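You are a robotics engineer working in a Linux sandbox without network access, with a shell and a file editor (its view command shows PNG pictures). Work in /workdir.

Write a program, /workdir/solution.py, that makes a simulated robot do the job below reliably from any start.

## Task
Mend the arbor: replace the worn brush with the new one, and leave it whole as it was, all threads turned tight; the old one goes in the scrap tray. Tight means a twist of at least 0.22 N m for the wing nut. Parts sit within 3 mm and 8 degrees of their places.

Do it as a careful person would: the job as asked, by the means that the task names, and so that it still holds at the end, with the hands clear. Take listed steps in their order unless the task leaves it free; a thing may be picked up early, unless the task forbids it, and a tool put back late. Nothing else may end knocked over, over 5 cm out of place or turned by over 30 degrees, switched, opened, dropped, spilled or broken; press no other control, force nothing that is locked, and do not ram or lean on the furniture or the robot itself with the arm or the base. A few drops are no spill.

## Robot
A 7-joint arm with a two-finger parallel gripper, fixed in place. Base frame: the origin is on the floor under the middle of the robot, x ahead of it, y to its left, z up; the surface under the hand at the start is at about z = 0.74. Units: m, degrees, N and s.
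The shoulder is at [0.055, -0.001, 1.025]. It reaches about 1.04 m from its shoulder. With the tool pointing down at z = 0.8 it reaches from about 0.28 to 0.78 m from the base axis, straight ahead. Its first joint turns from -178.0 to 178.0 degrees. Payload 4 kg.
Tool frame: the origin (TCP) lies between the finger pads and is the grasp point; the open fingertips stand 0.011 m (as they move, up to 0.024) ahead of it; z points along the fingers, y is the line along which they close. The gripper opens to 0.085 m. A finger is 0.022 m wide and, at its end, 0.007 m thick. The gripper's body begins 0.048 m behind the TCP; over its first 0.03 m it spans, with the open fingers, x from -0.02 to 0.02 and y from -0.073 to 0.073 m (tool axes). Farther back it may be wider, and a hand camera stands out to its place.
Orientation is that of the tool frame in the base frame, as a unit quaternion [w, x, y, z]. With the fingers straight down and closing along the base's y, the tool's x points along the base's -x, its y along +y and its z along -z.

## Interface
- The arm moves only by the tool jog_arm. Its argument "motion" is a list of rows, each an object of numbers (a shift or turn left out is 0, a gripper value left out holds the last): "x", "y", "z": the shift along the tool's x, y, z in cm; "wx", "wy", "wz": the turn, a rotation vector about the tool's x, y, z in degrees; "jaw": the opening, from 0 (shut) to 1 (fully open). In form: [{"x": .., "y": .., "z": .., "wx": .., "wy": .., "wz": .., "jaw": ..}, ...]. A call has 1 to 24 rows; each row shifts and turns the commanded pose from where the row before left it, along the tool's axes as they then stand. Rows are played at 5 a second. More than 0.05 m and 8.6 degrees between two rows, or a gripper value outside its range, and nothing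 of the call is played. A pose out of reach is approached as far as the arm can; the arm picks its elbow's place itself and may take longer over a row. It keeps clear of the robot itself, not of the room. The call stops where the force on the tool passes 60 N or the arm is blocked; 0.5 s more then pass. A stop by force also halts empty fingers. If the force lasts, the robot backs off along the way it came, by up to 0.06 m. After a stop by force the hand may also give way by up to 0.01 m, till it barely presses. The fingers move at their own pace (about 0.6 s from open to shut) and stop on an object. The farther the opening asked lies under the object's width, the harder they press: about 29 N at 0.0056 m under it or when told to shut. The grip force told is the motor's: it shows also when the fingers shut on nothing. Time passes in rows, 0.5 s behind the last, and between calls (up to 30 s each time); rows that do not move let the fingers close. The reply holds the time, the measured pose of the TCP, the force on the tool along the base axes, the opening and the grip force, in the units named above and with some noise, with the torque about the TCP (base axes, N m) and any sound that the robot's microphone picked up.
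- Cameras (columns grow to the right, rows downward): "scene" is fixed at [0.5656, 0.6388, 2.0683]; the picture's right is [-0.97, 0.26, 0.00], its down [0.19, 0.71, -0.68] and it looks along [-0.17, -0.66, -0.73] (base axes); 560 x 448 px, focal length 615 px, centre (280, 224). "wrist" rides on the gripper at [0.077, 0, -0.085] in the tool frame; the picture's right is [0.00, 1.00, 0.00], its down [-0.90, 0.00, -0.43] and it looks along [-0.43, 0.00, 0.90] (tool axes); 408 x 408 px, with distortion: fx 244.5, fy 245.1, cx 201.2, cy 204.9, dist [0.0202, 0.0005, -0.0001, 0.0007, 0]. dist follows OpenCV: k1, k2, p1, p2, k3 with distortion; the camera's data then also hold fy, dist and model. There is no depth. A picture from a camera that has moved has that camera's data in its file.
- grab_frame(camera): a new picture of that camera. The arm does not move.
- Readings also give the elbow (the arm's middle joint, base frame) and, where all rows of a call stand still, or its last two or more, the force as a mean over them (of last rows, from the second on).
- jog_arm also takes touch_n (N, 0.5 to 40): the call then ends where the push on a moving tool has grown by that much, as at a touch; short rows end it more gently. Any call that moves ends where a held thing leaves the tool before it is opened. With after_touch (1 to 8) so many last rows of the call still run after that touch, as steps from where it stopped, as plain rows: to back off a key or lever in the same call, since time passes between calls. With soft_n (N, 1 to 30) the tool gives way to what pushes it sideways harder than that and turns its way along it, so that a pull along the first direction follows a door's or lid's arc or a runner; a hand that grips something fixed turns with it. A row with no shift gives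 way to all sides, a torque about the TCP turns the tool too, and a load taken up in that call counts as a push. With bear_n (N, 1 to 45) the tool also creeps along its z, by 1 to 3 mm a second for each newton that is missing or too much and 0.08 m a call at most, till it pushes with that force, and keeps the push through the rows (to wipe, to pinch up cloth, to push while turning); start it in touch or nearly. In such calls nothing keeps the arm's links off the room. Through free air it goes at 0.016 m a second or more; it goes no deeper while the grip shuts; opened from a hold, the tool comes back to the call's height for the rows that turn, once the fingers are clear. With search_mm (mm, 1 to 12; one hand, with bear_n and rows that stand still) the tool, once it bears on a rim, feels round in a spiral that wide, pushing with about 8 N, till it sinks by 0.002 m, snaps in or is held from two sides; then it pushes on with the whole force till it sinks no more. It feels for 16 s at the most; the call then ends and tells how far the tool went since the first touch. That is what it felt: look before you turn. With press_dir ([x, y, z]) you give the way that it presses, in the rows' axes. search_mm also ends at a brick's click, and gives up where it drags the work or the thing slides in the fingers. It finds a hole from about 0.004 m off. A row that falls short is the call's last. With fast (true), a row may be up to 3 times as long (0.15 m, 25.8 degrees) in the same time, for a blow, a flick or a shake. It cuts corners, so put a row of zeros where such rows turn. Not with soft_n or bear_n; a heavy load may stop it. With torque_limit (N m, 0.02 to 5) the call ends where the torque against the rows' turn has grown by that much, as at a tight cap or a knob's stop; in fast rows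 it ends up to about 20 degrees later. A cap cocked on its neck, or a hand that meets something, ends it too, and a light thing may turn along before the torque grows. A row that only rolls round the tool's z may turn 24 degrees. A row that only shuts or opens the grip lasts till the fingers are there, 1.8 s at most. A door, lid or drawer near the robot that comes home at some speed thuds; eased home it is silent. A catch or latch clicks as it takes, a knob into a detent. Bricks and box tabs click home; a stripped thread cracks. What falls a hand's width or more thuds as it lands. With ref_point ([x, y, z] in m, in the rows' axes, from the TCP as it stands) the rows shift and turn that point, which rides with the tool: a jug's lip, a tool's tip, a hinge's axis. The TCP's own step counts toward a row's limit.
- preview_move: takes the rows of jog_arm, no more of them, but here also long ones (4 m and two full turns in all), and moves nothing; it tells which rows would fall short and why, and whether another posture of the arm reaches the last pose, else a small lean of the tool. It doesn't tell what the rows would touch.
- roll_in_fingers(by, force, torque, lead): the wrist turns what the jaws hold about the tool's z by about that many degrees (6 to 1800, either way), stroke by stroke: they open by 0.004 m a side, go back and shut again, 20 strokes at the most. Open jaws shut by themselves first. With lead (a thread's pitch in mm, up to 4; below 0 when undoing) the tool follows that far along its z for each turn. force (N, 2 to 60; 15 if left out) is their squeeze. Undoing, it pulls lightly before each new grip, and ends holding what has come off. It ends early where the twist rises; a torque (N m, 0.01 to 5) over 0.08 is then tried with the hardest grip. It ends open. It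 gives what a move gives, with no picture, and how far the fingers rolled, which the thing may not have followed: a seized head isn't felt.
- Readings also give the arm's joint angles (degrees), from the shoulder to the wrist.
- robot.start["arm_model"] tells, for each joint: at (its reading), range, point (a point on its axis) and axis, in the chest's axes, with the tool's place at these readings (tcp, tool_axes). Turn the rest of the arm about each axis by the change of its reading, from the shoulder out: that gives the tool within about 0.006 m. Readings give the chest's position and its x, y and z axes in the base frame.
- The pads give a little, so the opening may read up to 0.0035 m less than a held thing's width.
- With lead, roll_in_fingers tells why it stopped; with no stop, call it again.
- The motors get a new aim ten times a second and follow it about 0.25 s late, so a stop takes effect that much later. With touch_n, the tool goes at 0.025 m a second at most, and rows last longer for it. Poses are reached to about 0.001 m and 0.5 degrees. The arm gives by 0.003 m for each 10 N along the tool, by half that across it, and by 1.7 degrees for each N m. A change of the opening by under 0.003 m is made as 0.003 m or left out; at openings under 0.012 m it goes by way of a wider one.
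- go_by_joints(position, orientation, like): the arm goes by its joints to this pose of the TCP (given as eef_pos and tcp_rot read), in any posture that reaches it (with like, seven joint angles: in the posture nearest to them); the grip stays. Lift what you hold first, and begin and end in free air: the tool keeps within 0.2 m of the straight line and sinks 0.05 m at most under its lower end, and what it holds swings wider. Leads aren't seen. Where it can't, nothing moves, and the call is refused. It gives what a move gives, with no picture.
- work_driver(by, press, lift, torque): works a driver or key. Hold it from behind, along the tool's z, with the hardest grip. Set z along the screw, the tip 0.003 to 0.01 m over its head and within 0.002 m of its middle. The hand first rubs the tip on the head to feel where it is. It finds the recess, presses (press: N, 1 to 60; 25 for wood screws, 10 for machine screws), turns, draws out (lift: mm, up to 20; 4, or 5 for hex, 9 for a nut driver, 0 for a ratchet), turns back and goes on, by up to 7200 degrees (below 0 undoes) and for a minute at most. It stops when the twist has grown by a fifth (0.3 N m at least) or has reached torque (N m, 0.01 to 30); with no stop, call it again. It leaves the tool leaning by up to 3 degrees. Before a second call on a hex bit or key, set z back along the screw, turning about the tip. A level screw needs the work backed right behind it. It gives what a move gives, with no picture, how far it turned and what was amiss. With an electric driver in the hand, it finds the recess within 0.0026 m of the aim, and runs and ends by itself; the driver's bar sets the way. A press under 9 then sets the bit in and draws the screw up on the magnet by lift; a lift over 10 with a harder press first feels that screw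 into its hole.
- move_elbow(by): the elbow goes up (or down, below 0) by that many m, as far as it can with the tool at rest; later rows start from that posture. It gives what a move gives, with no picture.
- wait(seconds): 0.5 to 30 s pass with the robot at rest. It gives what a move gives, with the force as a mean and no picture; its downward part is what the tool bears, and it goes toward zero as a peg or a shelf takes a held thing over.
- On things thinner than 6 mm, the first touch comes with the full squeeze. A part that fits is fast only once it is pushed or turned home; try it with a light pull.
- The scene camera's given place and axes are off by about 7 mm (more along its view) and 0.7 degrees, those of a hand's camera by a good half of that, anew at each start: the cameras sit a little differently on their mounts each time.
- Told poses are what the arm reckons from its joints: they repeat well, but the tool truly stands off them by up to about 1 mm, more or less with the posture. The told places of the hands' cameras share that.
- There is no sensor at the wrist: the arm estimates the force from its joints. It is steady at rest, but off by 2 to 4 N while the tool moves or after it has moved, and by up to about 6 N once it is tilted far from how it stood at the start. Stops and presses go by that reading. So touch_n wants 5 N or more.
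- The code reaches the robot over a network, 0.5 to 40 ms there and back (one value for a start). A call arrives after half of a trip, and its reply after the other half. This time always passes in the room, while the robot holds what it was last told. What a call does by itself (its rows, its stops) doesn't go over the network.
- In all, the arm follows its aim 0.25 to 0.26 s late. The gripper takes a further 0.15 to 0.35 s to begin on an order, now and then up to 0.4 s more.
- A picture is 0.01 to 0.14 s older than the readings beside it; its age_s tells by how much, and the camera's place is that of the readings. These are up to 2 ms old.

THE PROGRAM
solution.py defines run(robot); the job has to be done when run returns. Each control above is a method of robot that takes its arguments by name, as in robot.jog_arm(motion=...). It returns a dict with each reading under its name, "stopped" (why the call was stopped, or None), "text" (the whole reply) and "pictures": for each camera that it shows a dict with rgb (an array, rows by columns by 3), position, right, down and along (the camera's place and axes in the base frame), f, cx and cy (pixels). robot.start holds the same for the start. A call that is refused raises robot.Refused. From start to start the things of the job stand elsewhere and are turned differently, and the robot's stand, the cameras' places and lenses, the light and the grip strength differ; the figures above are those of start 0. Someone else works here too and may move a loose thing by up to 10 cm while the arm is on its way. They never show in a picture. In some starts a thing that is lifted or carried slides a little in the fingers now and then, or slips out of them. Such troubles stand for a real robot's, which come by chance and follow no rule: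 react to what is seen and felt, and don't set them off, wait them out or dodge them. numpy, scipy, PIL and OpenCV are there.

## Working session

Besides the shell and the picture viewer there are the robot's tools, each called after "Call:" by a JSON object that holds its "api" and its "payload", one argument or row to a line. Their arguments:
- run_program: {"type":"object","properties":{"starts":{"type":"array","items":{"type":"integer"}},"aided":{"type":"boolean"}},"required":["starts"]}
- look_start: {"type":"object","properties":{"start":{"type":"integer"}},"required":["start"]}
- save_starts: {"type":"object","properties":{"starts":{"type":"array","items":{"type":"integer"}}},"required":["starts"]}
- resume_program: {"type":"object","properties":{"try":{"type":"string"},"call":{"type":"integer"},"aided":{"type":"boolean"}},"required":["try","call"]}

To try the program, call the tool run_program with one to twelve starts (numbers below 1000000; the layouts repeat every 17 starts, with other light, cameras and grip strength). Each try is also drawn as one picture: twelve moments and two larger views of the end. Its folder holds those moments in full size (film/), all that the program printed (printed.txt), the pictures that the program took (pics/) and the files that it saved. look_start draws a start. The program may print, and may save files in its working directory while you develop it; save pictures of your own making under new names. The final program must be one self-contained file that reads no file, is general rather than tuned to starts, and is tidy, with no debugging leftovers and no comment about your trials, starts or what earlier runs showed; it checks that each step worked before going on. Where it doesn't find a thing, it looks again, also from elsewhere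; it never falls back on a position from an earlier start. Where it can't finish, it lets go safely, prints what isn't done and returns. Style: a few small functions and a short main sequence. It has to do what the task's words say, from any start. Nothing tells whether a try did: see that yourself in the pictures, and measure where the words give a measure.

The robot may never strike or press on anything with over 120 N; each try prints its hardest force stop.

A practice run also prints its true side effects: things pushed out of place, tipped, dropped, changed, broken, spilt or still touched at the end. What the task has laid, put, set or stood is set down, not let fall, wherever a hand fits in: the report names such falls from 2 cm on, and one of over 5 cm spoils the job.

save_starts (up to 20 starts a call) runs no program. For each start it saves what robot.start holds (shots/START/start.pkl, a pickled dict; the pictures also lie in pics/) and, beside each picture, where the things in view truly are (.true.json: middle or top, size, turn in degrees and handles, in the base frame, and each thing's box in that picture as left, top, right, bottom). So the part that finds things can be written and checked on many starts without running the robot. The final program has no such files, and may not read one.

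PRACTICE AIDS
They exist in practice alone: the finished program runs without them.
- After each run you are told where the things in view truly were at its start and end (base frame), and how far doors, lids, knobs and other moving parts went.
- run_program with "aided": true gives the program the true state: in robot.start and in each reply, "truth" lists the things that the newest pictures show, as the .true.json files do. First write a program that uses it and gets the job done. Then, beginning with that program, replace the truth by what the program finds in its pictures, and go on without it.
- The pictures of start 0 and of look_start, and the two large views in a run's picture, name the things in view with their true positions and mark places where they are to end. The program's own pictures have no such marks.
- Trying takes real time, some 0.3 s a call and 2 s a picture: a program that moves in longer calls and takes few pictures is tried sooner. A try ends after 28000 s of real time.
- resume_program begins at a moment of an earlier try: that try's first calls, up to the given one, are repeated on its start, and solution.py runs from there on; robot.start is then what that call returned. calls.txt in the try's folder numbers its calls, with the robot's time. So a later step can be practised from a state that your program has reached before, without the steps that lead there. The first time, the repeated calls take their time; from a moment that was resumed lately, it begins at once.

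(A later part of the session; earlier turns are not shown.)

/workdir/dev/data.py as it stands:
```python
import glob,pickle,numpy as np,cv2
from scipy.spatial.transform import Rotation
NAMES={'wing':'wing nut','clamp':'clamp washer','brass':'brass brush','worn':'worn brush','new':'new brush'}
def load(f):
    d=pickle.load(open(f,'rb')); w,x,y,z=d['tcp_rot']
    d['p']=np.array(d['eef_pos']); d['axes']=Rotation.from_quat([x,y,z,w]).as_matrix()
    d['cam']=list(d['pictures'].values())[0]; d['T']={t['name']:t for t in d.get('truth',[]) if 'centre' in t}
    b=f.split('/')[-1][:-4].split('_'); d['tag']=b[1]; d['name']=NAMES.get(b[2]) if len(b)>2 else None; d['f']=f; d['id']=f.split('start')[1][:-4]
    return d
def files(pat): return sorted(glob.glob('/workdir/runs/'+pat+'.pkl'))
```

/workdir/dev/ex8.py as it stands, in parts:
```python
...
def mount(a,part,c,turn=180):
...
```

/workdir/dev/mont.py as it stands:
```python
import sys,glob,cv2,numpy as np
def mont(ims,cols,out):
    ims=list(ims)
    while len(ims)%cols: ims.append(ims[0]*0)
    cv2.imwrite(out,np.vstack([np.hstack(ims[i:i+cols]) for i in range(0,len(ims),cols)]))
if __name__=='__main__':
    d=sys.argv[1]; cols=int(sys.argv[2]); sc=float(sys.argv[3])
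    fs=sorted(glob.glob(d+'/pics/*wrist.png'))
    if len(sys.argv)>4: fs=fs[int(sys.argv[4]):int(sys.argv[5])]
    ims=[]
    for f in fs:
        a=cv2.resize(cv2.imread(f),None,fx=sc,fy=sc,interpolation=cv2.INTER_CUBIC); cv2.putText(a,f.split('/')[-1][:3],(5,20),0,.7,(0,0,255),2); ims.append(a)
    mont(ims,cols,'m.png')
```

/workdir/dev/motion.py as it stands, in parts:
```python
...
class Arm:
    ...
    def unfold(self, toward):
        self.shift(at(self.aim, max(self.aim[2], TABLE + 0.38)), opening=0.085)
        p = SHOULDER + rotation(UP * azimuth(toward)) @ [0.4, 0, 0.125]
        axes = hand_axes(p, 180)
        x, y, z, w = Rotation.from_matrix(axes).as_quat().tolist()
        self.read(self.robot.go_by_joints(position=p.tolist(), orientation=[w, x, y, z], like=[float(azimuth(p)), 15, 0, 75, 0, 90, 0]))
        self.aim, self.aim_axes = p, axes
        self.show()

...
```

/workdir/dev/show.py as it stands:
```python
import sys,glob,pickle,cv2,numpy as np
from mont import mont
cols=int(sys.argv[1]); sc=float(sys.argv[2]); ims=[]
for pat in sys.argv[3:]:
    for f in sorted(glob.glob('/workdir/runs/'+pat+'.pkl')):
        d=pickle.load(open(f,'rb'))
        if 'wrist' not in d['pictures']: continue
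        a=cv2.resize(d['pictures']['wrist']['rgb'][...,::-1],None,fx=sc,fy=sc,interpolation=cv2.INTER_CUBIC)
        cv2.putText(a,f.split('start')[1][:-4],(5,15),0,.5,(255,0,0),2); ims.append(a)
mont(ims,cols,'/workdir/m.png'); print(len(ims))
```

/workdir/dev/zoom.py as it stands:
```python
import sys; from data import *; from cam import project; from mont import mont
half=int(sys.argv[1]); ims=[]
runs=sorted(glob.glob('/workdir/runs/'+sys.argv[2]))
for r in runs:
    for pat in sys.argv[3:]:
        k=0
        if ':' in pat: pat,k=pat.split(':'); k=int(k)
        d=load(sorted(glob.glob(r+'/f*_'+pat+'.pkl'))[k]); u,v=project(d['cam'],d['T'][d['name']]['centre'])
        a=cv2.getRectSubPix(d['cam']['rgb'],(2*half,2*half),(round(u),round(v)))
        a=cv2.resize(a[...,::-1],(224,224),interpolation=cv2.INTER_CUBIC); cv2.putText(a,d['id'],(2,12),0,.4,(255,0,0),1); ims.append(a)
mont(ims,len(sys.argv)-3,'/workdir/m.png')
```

View /workdir/m.png

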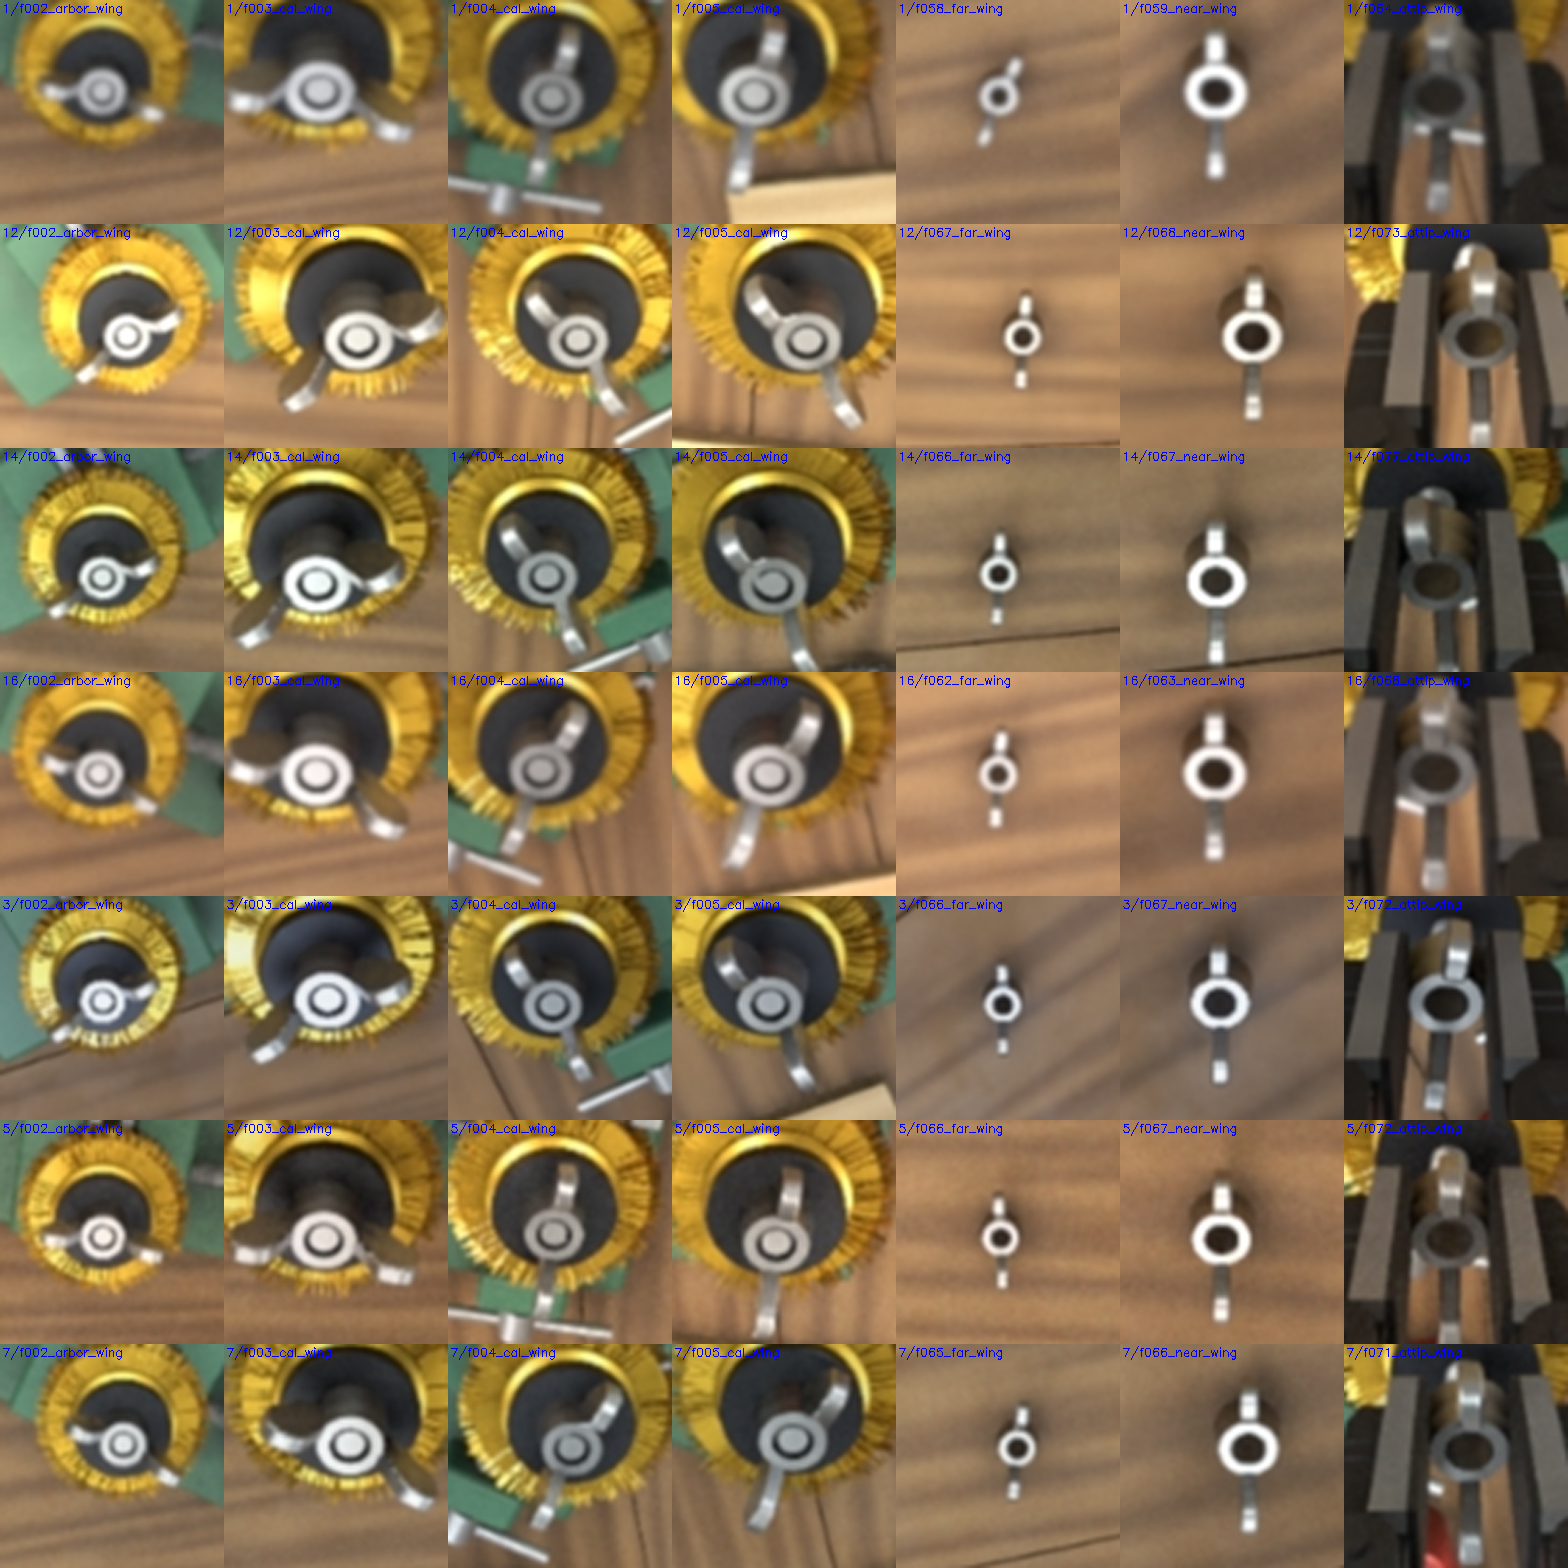

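```bash
cd /workdir; python3 dev/zoom.py 75 '01[24]_*' carried_wing lifted_wing:-1 gripped_clamp:0 overarbor_clamp near_clamp overarbor_brass overarbor_new; cp m.png m1.png;  python3 dev/zoom.py 60 '01[24]_*' onarbor_clamp onarbor_brass onarbor_worn mounted_new near_new:0 near_brass:-1 parked_worn
```

```text
(no output)
```

View /workdir/m1.png

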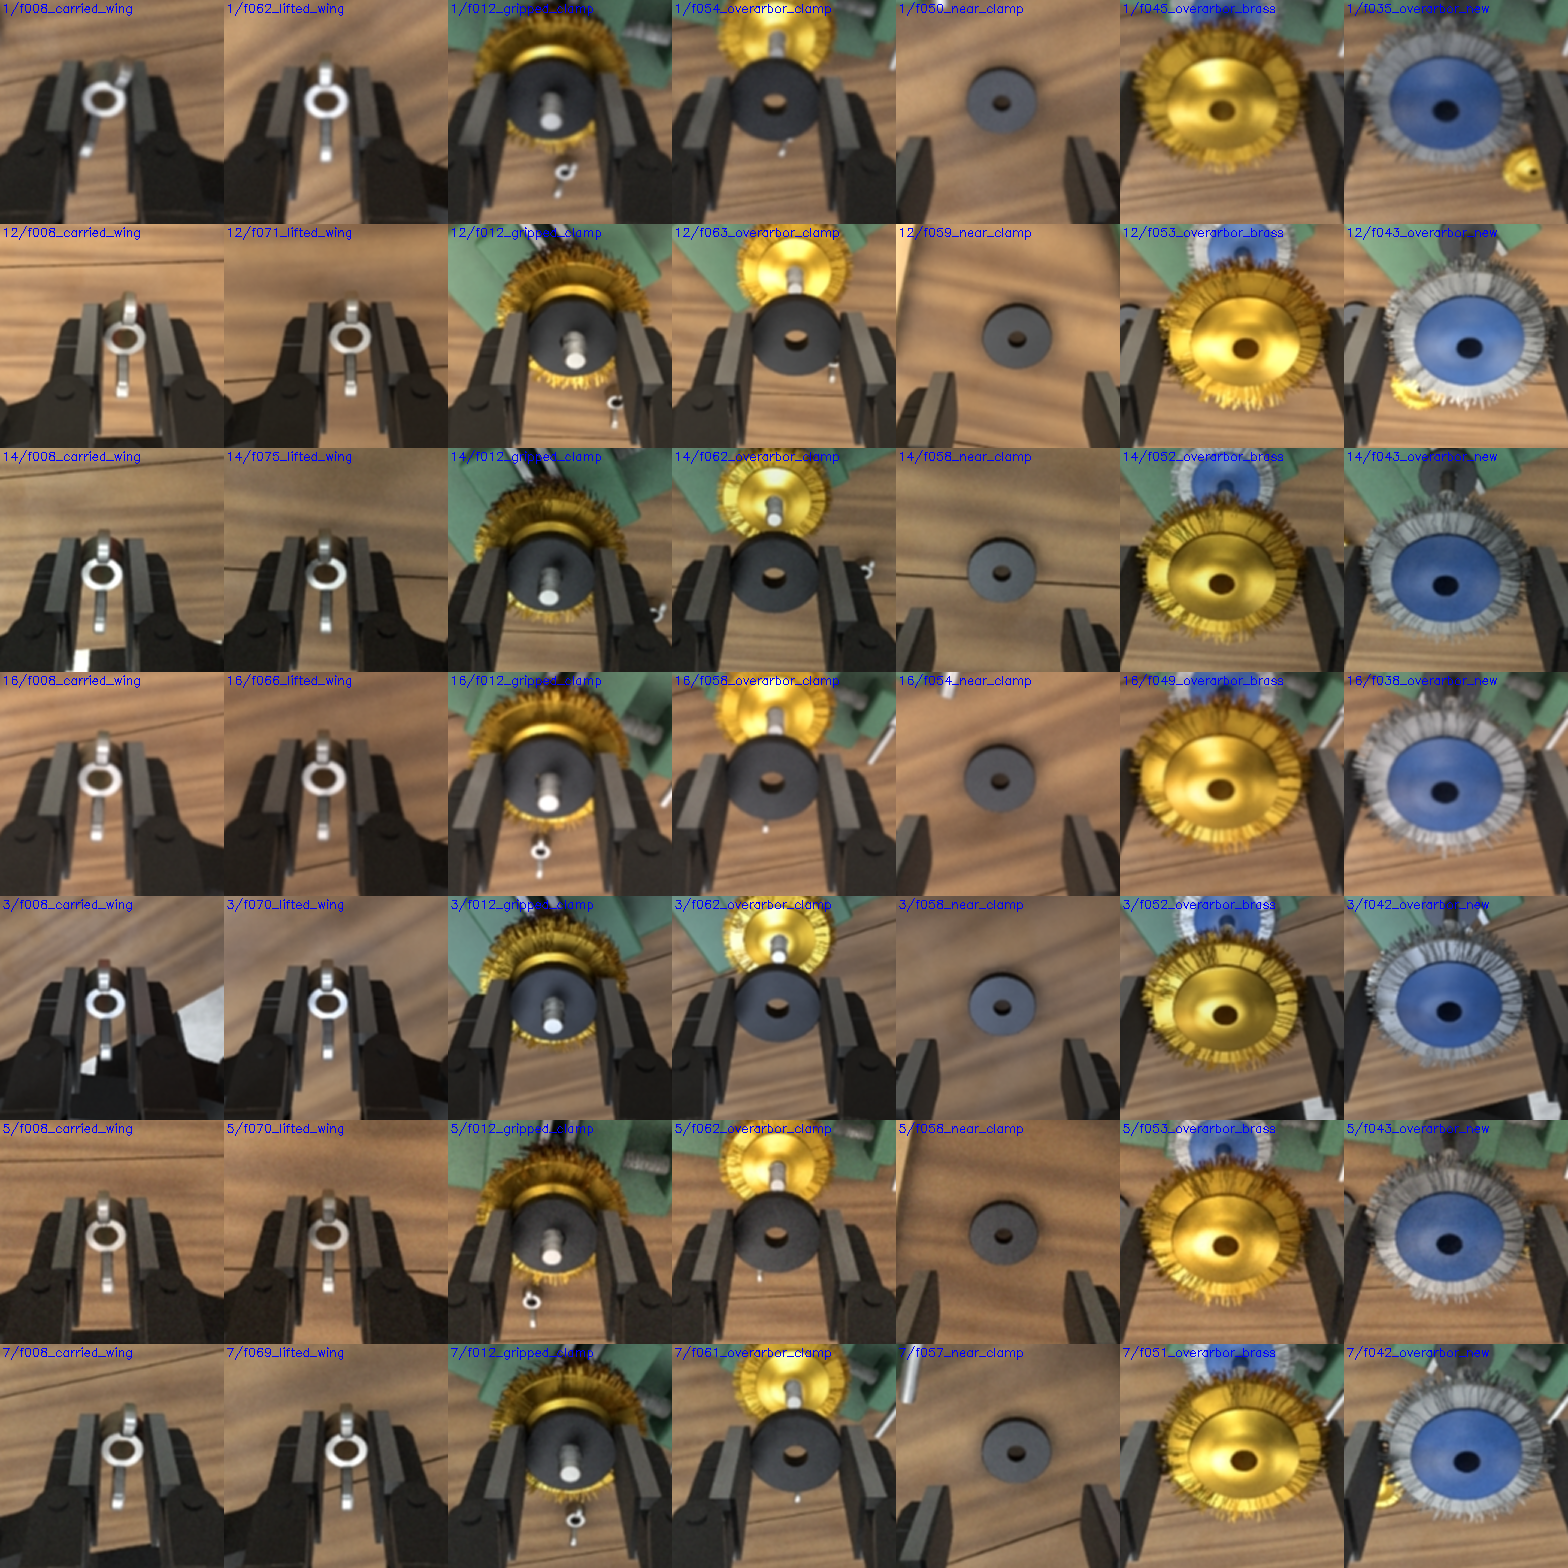

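View /workdir/m.png

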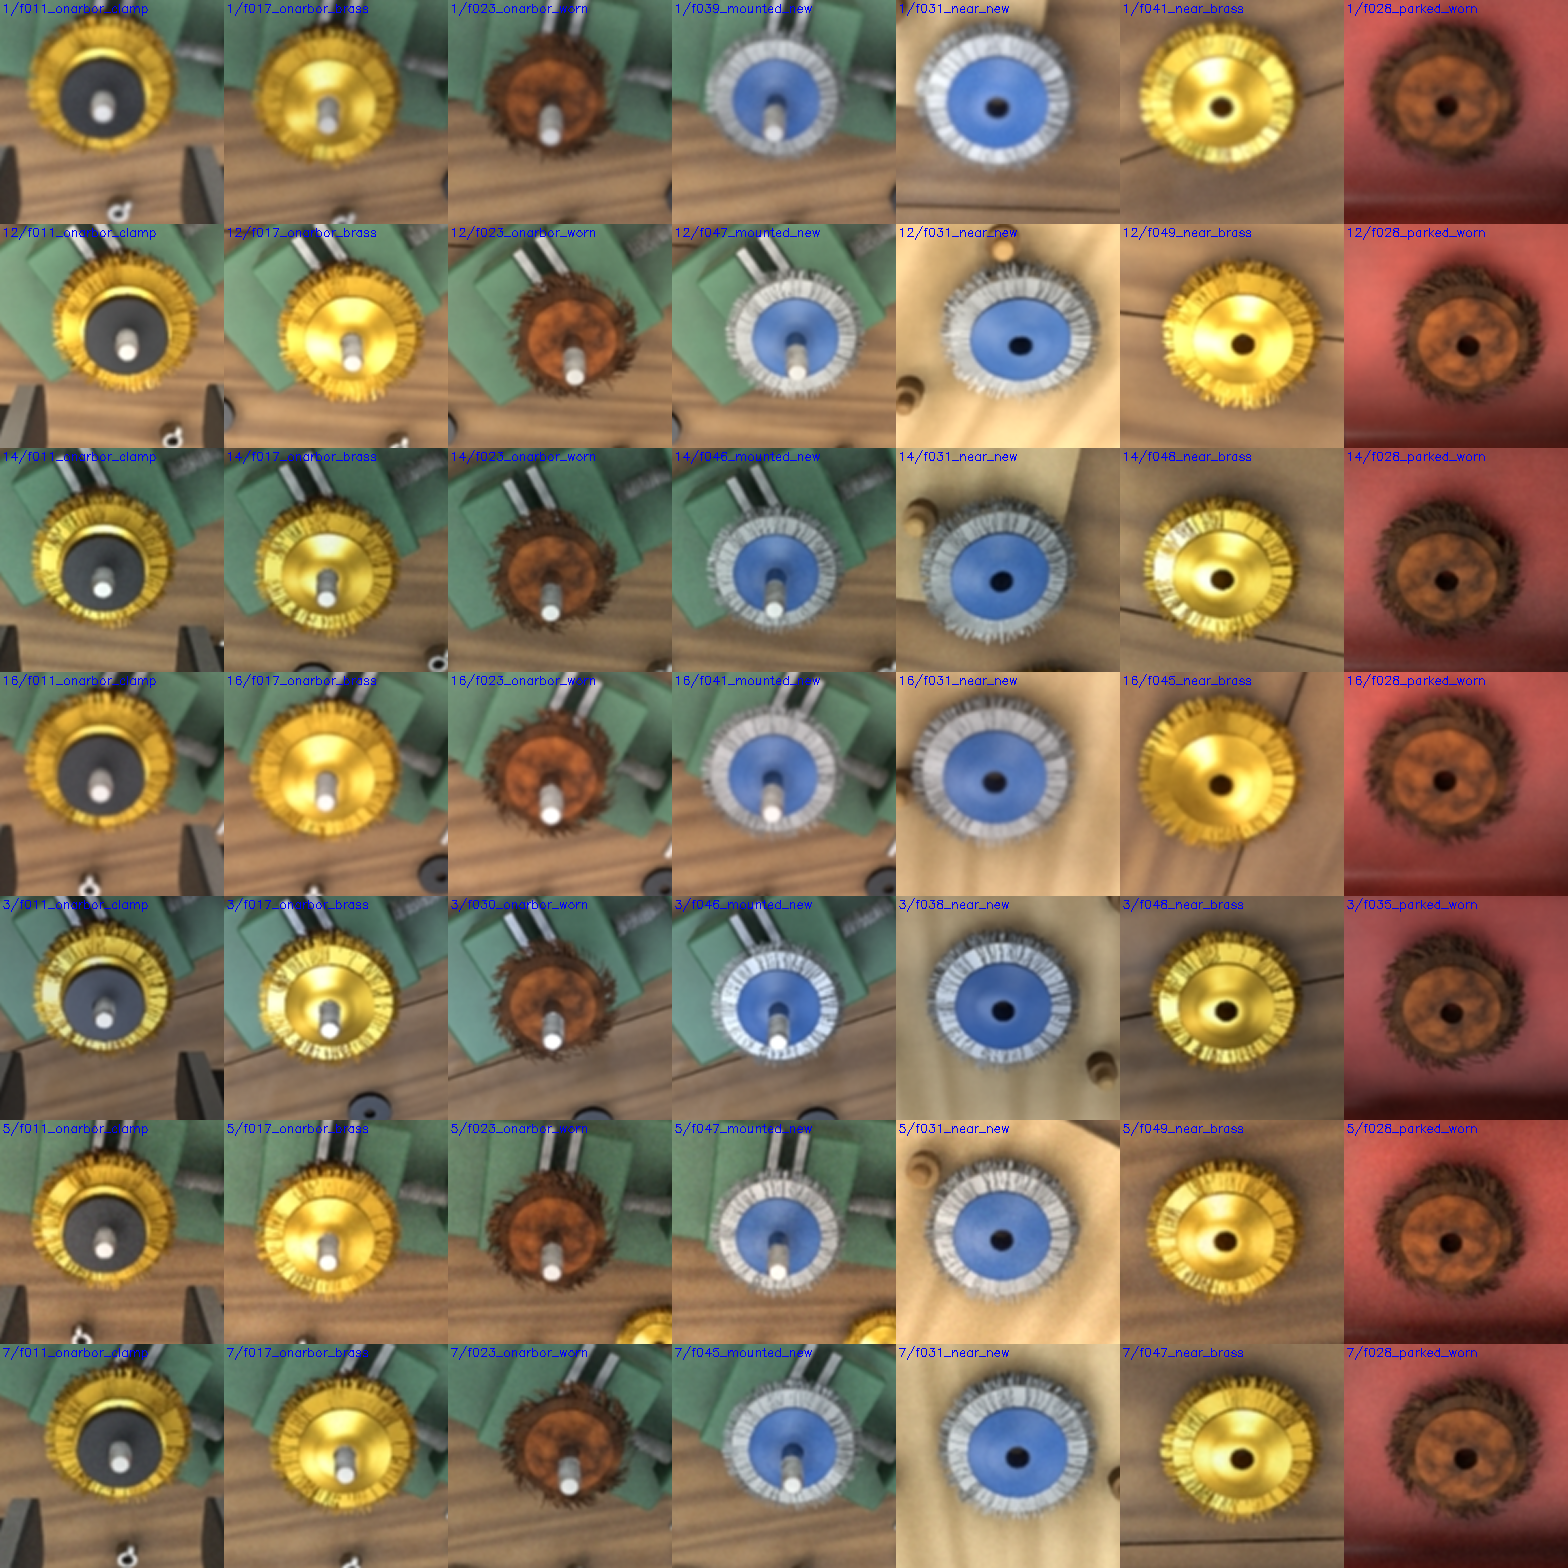

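```bash
cd /workdir; cat > dev/vis0.py <<'E'
from data import *
from scipy.optimize import least_squares
UP=np.array([0,0,1.])
def rotation(v): return Rotation.from_rotvec(v,degrees=True).as_matrix()
class View:
    def __init__(s,cam,mount=np.zeros(6)):
        s.cam=cam; s.image=np.log(cam['rgb'].astype(np.float32)+12); s.correct(mount)
    def correct(s,mount):
        c=s.cam; ax=np.array([c['right'],c['down'],c['along']]).T
        s.position=np.array(c['position'])+ax@mount[:3]/1000; s.axes=ax@rotation(mount[3:])
    def project(s,P):
        c=s.cam; q=(P-s.position)@s.axes; x,y=q[...,0]/q[...,2],q[...,1]/q[...,2]
        k1,k2,p1,p2,k3=c.get('dist',np.zeros(5)); r2=x*x+y*y; g=1+k1*r2+k2*r2*r2+k3*r2**3
        x,y=x*g+2*p1*x*y+p2*(r2+2*x*x), y*g+p1*(r2+2*y*y)+2*p2*x*y
        return np.stack([c['cx']+c['f']*x,c['cy']+c.get('fy',c['f'])*y],-1)
    def sample(s,P):
        m=s.project(P).astype(np.float32)
        return cv2.remap(s.image,m,None,cv2.INTER_LINEAR,borderMode=cv2.BORDER_REPLICATE)
A=np.linspace(0,2*np.pi,32,endpoint=False); CIRCLE=np.stack([np.cos(A),np.sin(A),0*A],-1)
def edge(v,C,r,h,k,d=1.0,R=np.eye(3)):
    a,b=(v.sample(C[:,None]+(CIRCLE*(r+e)+UP*h)@R.T/1000)@np.array(k,np.float32) for e in (-d,d))
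    x=a-b
    return (x/np.sqrt(np.abs(x)+.05)).mean(1)
def grid(c,reach,step):
    g=np.arange(-reach,reach+1e-9,step); return c+np.stack([*np.meshgrid(g,g),np.zeros((len(g),)*2)],-1).reshape(-1,3)
def locate(v,edges,c,reach=.012):
    for reach,step in ((reach,.001),(.0015,.0001)):
        C=grid(c,reach,step); S=np.array([edge(v,C,*e) for e in edges]); i=S.sum(0).argmax(); c=C[i]
    return c,S[:,i]
B=(0,0,1); G=(0,1,0); R_=(1,0,0)
def neg(k): return tuple(-np.array(k))
NUT_ON=[(6.5,10.5,B),(4.3,10.5,neg(B),.7),(3.0,10.0,B,.7)]
def calibrate(ds,edges=NUT_ON,say=False):
    vs=[View(d['cam']) for d in ds]; c0=np.array([*ds[0]['T']['wing nut']['centre'][:2],.858]); px=[]
    for v in vs:
        c,S=locate(v,edges,c0); px.append(v.project(c+UP*.0105))
        if say: print('   ',((c-c0)*1000).round(1),S.round(2))
    def res(q):
        out=[q[:3]/3,q[3:6]/.3]
        for v,p in zip(vs,px): v.correct(q[:6]); out.append((v.project(c0+[q[6]/1000,q[7]/1000,.0105])-p)/.4)
        return np.concatenate(out)
    s=least_squares(res,np.zeros(8))
    if say: print(ds[0]['id'],s.x.round(2),(s.fun[6:]*.4).round(2))
    return s.x[:6],c0+[s.x[6]/1000,s.x[7]/1000,0]
if __name__=='__main__':
    for r in sorted(glob.glob('/workdir/runs/01[24]_*')):
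        ds=[load(f) for f in sorted(glob.glob(r+'/f00[2-5]*'))]; calibrate(ds,say=True)
E
python3 dev/vis0.py
```

```text
    [ 6.3 -3.4  0. ] [0.64 0.38 0.36]
    [ 5.5 -2.5  0. ] [0.77 0.61 0.56]
    [1.8 3.8 0. ] [0.66 0.47 0.55]
    [-0.4 -7.1  0. ] [0.73 0.59 0.6 ]
1/f002_arbor_wing [ 3.62  2.8   3.7  -0.28  0.08 -0.02  0.49 -1.72] [-0.01  0.17 -0.21 -0.4   0.01  0.31  0.24  0.03]
    [-3.5 -3.7  0. ] [0.79 0.64 0.64]
    [-4.1 -2.9  0. ] [0.92 0.87 0.88]
    [ 2.5 -3.7  0. ] [0.84 0.83 0.84]
    [-2.7  4.2  0. ] [0.81 0.83 0.89]
12/f002_arbor_wing [-4.19 -1.03  3.   -0.16 -0.15 -0.01 -0.18 -0.03] [-0.18  0.26 -0.14  0.29  0.36 -0.09 -0.1  -0.39]
    [-2.   6.4  0. ] [0.87 0.74 0.72]
    [-1.6  6.5  0. ] [0.95 0.91 0.89]
    [-5.3 -1.   0. ] [0.82 0.79 0.85]
    [5.8 2.7 0. ] [0.79 0.72 0.8 ]
14/f002_arbor_wing [ 2.94 -3.96 -1.26  0.22 -0.07 -0.08  0.2   0.88] [-0.17 -0.16  0.11  0.01 -0.03  0.03  0.06  0.03]
    [ 5.1 -1.1  0. ] [0.71 0.5  0.51]
    [4.6 0.  0. ] [0.81 0.73 0.74]
    [0.9 5.4 0. ] [0.66 0.57 0.64]
    [-0.1 -3.8  0. ] [0.71 0.68 0.74]
16/f002_arbor_wing [ 3.47  1.97  4.06 -0.32  0.01 -0.04  0.22  0.57] [-0.23  0.32 -0.18  0.08  0.36  0.06  0.05 -0.33]
    [ 2.9 -0.7  0. ] [0.87 0.69 0.64]
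    [ 2.7 -1.3  0. ] [1.03 0.87 0.81]
    [0.3 1.8 0. ] [0.97 0.85 0.84]
    [ 0.1 -3.3  0. ] [0.97 0.87 0.86]
3/f002_arbor_wing [ 1.8   1.01 -0.75  0.    0.16  0.05  0.23 -0.85] [ 0.08 -0.04 -0.22  0.24  0.2  -0.01 -0.   -0.2 ]
    [-1.5  3.   0. ] [0.9  0.7  0.68]
    [-1.3  2.8  0. ] [0.96 0.89 0.87]
    [-1.3 -0.6  0. ] [0.86 0.76 0.8 ]
    [2.1 2.8 0. ] [0.89 0.81 0.88]
5/f002_arbor_wing [ 1.38 -1.39 -0.83  0.1   0.08  0.02  0.4   1.13] [ 0.07 -0.09 -0.03  0.   -0.03  0.01  0.02  0.03]
    [-1.2 -4.8  0. ] [0.87 0.64 0.66]
    [-1.2 -4.1  0. ] [1.03 0.92 0.89]
    [ 2.8 -1.2  0. ] [0.77 0.74 0.77]
    [-4.1 -0.2  0. ] [0.87 0.87 0.89]
7/f002_arbor_wing [-1.9   1.96  1.91 -0.18 -0.16 -0.05 -0.71 -0.74] [-0.15  0.17  0.08 -0.05  0.04 -0.01 -0.03 -0.04]
```

```bash
cd /workdir; cat > dev/t1.py <<'E'
from vis0 import *
import matplotlib; matplotlib.use('Agg'); import matplotlib.pyplot as plt
E
python3 dev/t1.py; cat > dev/t1.py <<'E'
from vis0 import *
from mont import mont
L=(1/3,1/3,1/3)
ims=[]
for r in ['012_start1','014_start3','014_start5']:
    r='/workdir/runs/'+r
    m,c=calibrate([load(f) for f in sorted(glob.glob(r+'/f00[2-5]*'))])
    for pat,h in (('overarbor_new',12),('overarbor_brass',12),('carried_worn',12),('overarbor_clamp',6),('carried_wing',10.5)):
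        d=load(sorted(glob.glob(r+'/f*_'+pat+'.pkl'))[0]); v=View(d['cam'],m); t=d['T'][d['name']]
        c0=np.array(t['centre'])-UP*(.0103 if h==10.5 else h/2000)
        E=[(4.2,h,neg(L))] if h>7 else [(16,6,neg(R_)),(16,0,neg(R_)),(4.2,0,R_),(4.2,6,R_)]
        c1,S=locate(v,E,c0,.004); print(d['id'],((c1-c0)*1000).round(1),S.round(2))
        g=np.arange(-.032,.032,.0002); P=c1+np.stack([*np.meshgrid(g,g),np.full((len(g),)*2,h/1000)],-1)
        im=np.clip(np.exp(v.sample(P))-12,0,255).astype(np.uint8)[...,::-1].copy()
        for rr in (4.2,6.5,16,19,29): 
            for a in np.linspace(0,2*np.pi,40): im[int(round(160+rr*5*np.sin(a))),int(round(160+rr*5*np.cos(a)))]=(0,0,255)
        ims.append(im)
mont(ims,5,'/workdir/m.png')
E
python3 dev/t1.py
```

```text
1/f035_overarbor_new [ 0.2 -1.6  0. ] [0.98]
1/f045_overarbor_brass [ 0.3 -1.9  0. ] [0.97]
1/f026_carried_worn [ 0.2 -2.   0. ] [1.08]
1/f054_overarbor_clamp [ 1.1 -3.   0. ] [0.71 0.11 0.17 0.58]
1/f008_carried_wing [-0.3 -2.   0. ] [1.]
3/f042_overarbor_new [ 0.4 -1.4  0. ] [1.19]
3/f052_overarbor_brass [ 0.3 -0.3  0. ] [1.27]
3/f033_carried_worn [ 0.7 -0.4  0. ] [1.09]
3/f062_overarbor_clamp [-0.7 -2.4  0. ] [0.39 0.08 0.09 0.1 ]
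3/f008_carried_wing [ 0.4 -0.6  0. ] [1.2]
5/f043_overarbor_new [1.2 0.6 0. ] [1.18]
5/f053_overarbor_brass [0.9 0.7 0. ] [1.21]
5/f026_carried_worn [1.4 0.6 0. ] [1.11]
5/f062_overarbor_clamp [ 3.2 -0.5  0. ] [0.58 0.12 0.1  0.21]
5/f008_carried_wing [0.3 0.7 0. ] [1.09]Traceback (most recent call last):
  File "/workdir/dev/t1.py", line 2, in <module>
    import matplotlib; matplotlib.use('Agg'); import matplotlib.pyplot as plt
    ^^^^^^^^^^^^^^^^^
ModuleNotFoundError: No module named 'matplotlib'
```

View /workdir/m.png

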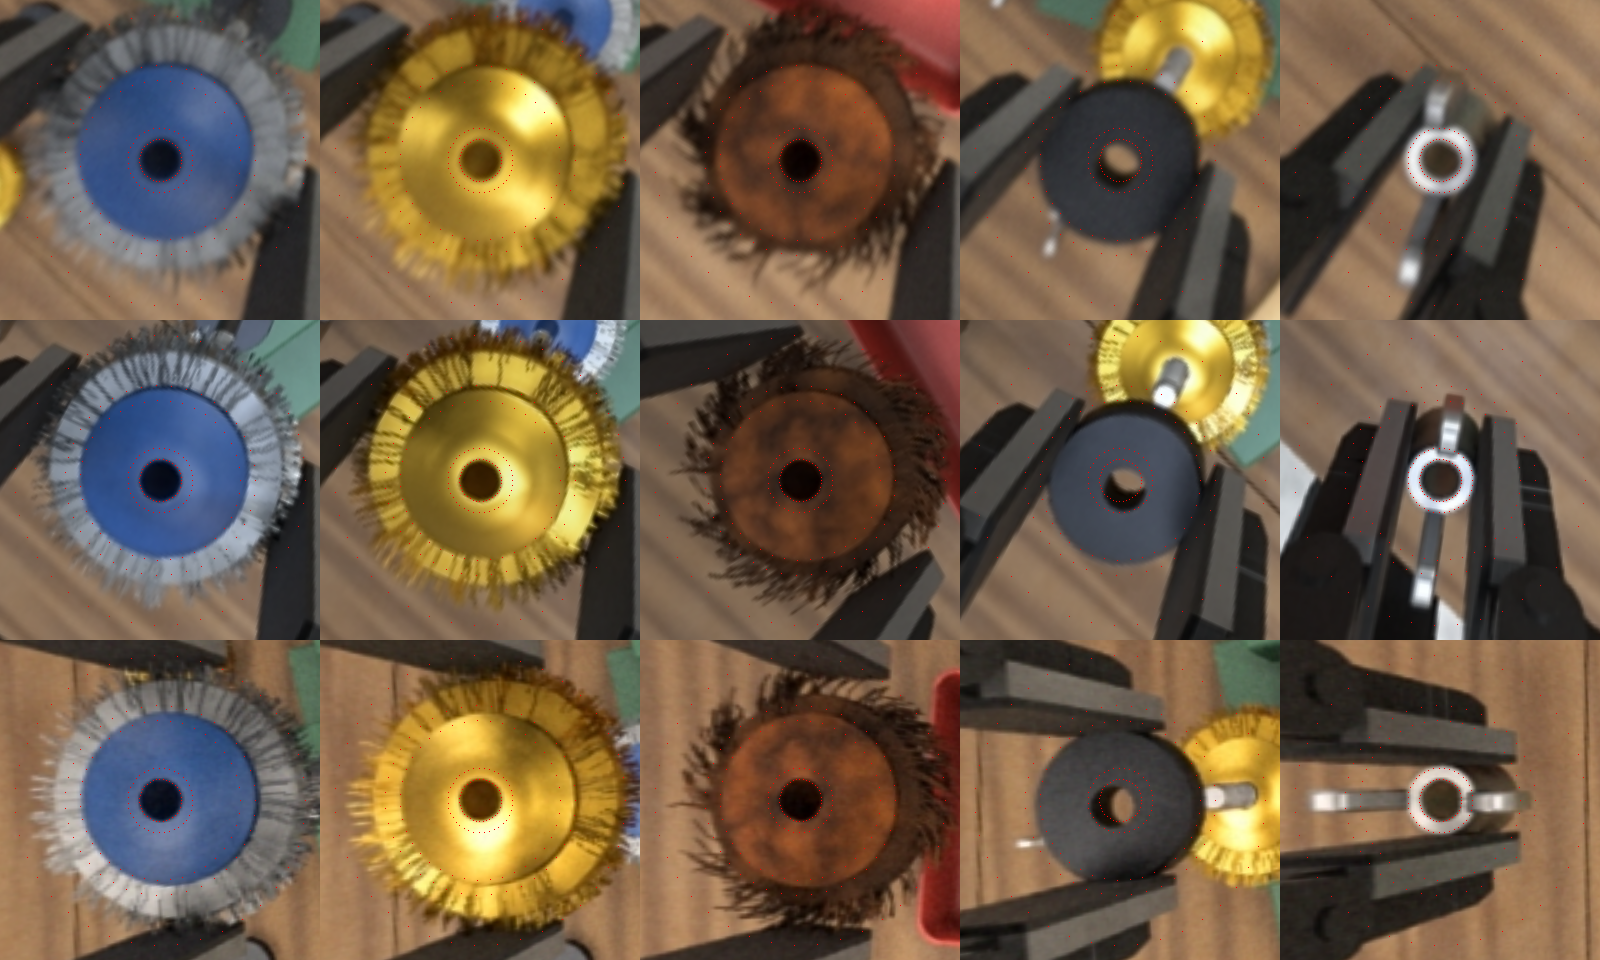

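```bash
cd /workdir; cat > dev/t2.py <<'E'
from vis0 import *
import json,collections
H={'wing nut':(.0105,5.3,.0103),'clamp washer':(.006,11,.003),'brass brush':(.011,12,.006),'worn brush':(.011,12,.006),'new brush':(.011,12,.006)}
S=collections.defaultdict(list)
def uv(x): x=x.reshape(-1,3); return np.median(np.stack([x[:,0]-x[:,1],x[:,2]-x[:,1],x[:,1]],1),0)
for r in sorted(glob.glob('/workdir/runs/01[24]_*')):
    fs=sorted(glob.glob(r+'/f0*.pkl')); m,c=calibrate([load(f) for f in fs[2:6]])
    for f in fs[1:]:
        d=load(f); v=View(d['cam'],m); n=d['name']
        if n and n in d['T'] and d['tag'] in('far','near','parked','onarbor','mounted','carried','overarbor','cal','arbor'):
            h,rr,hh=H[n]; c0=np.array(d['T'][n]['centre'])+UP*(h-hh)+np.r_[c[:2]-np.round(c[:2],3)*0-np.array(load(fs[2])['T']['wing nut']['centre'][:2]),0]
            S[n].append(uv(v.sample((c0+CIRCLE*rr/1000)[None])))
            if d['tag'] in('far','near','parked') and n not in('new brush','worn brush'): S['wood'].append(uv(v.sample((c0*[1,1,0]+UP*.74+CIRCLE*.04)[None])))
            if d['tag'] in('far','near') and n=='new brush' and c0[2]>.757: S['board'].append(uv(v.sample((c0*[1,1,0]+UP*.749+CIRCLE*.045)[None])))
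            if d['tag']=='parked' and n=='worn brush': S['tray'].append(uv(v.sample((c0*[1,1,0]+UP*.744+CIRCLE*.04)[None])))
            if d['tag']=='arbor': S['vise'].append(uv(v.sample((np.array(d['T']['arbor vise']['centre'])*[1,1,0]+UP*.76+CIRCLE*.042)[None])))
for k,x in S.items():
    x=np.array(x); print(k,len(x),*[np.percentile(x[:,i],[0,5,50,95,100]).round(2) for i in range(3)])
for cam in ('wrist','scene'):
    W=[]
    for f in sorted(glob.glob('/workdir/shots/*/start.pkl')):
        d=pickle.load(open(f,'rb')); x=np.log(d['pictures'][cam]['rgb'].astype(np.float32)+12).reshape(-1,3); u=x[:,0]-x[:,1]; w=x[:,2]-x[:,1]
        k=(u-w>.25)&(u<.55); W.append([*uv(x[k]),k.mean()])
    W=np.array(W); print(cam,*[np.percentile(W[:,i],[0,5,50,95,100]).round(2) for i in range(4)])
E
python3 dev/t2.py; python3 dev/show.py 4 1 '01[24]_*/f001*'
```

```text
wing nut 65 [-0.04 -0.04 -0.    0.05  0.1 ] [-0.14 -0.05 -0.01  0.02  0.05] [4.42 4.61 5.46 5.58 5.59]
vise 7 [-0.25 -0.24 -0.17 -0.15 -0.15] [-0.21 -0.2  -0.17 -0.1  -0.08] [4.68 4.68 4.82 5.01 5.09]
wood 69 [0.16 0.17 0.21 0.26 0.27] [-0.32 -0.31 -0.26 -0.17 -0.16] [4.58 4.66 4.86 5.04 5.08]
clamp washer 49 [-0.1  -0.09 -0.03  0.02  0.03] [-0.01  0.    0.04  0.16  0.16] [4.13 4.25 4.48 4.7  4.78]
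brass brush 54 [0.   0.03 0.18 0.25 0.26] [-1.01 -0.97 -0.91 -0.75 -0.6 ] [4.78 4.93 5.26 5.55 5.58]
worn brush 21 [0.43 0.44 0.48 0.54 0.55] [-0.48 -0.48 -0.42 -0.38 -0.37] [4.1  4.11 4.41 4.53 4.56]
tray 7 [0.62 0.63 0.68 0.71 0.72] [-0.11 -0.11 -0.09 -0.02 -0.01] [4.43 4.43 4.53 4.6  4.61]
new brush 46 [-0.42 -0.41 -0.32 -0.25 -0.23] [0.31 0.33 0.39 0.45 0.47] [4.56 4.61 4.91 5.04 5.07]
board 20 [0.11 0.11 0.17 0.2  0.21] [-0.33 -0.33 -0.27 -0.23 -0.21] [4.87 4.9  5.24 5.35 5.37]
wrist [0.12 0.18 0.22 0.26 0.29] [-0.31 -0.31 -0.27 -0.22 -0.19] [4.6  4.69 4.91 5.03 5.09] [0.32 0.38 0.52 0.63 0.72]
scene [0.15 0.19 0.23 0.26 0.28] [-0.33 -0.31 -0.27 -0.23 -0.2 ] [4.65 4.68 4.79 4.9  5.  ] [0.34 0.36 0.44 0.53 0.56]
7
```

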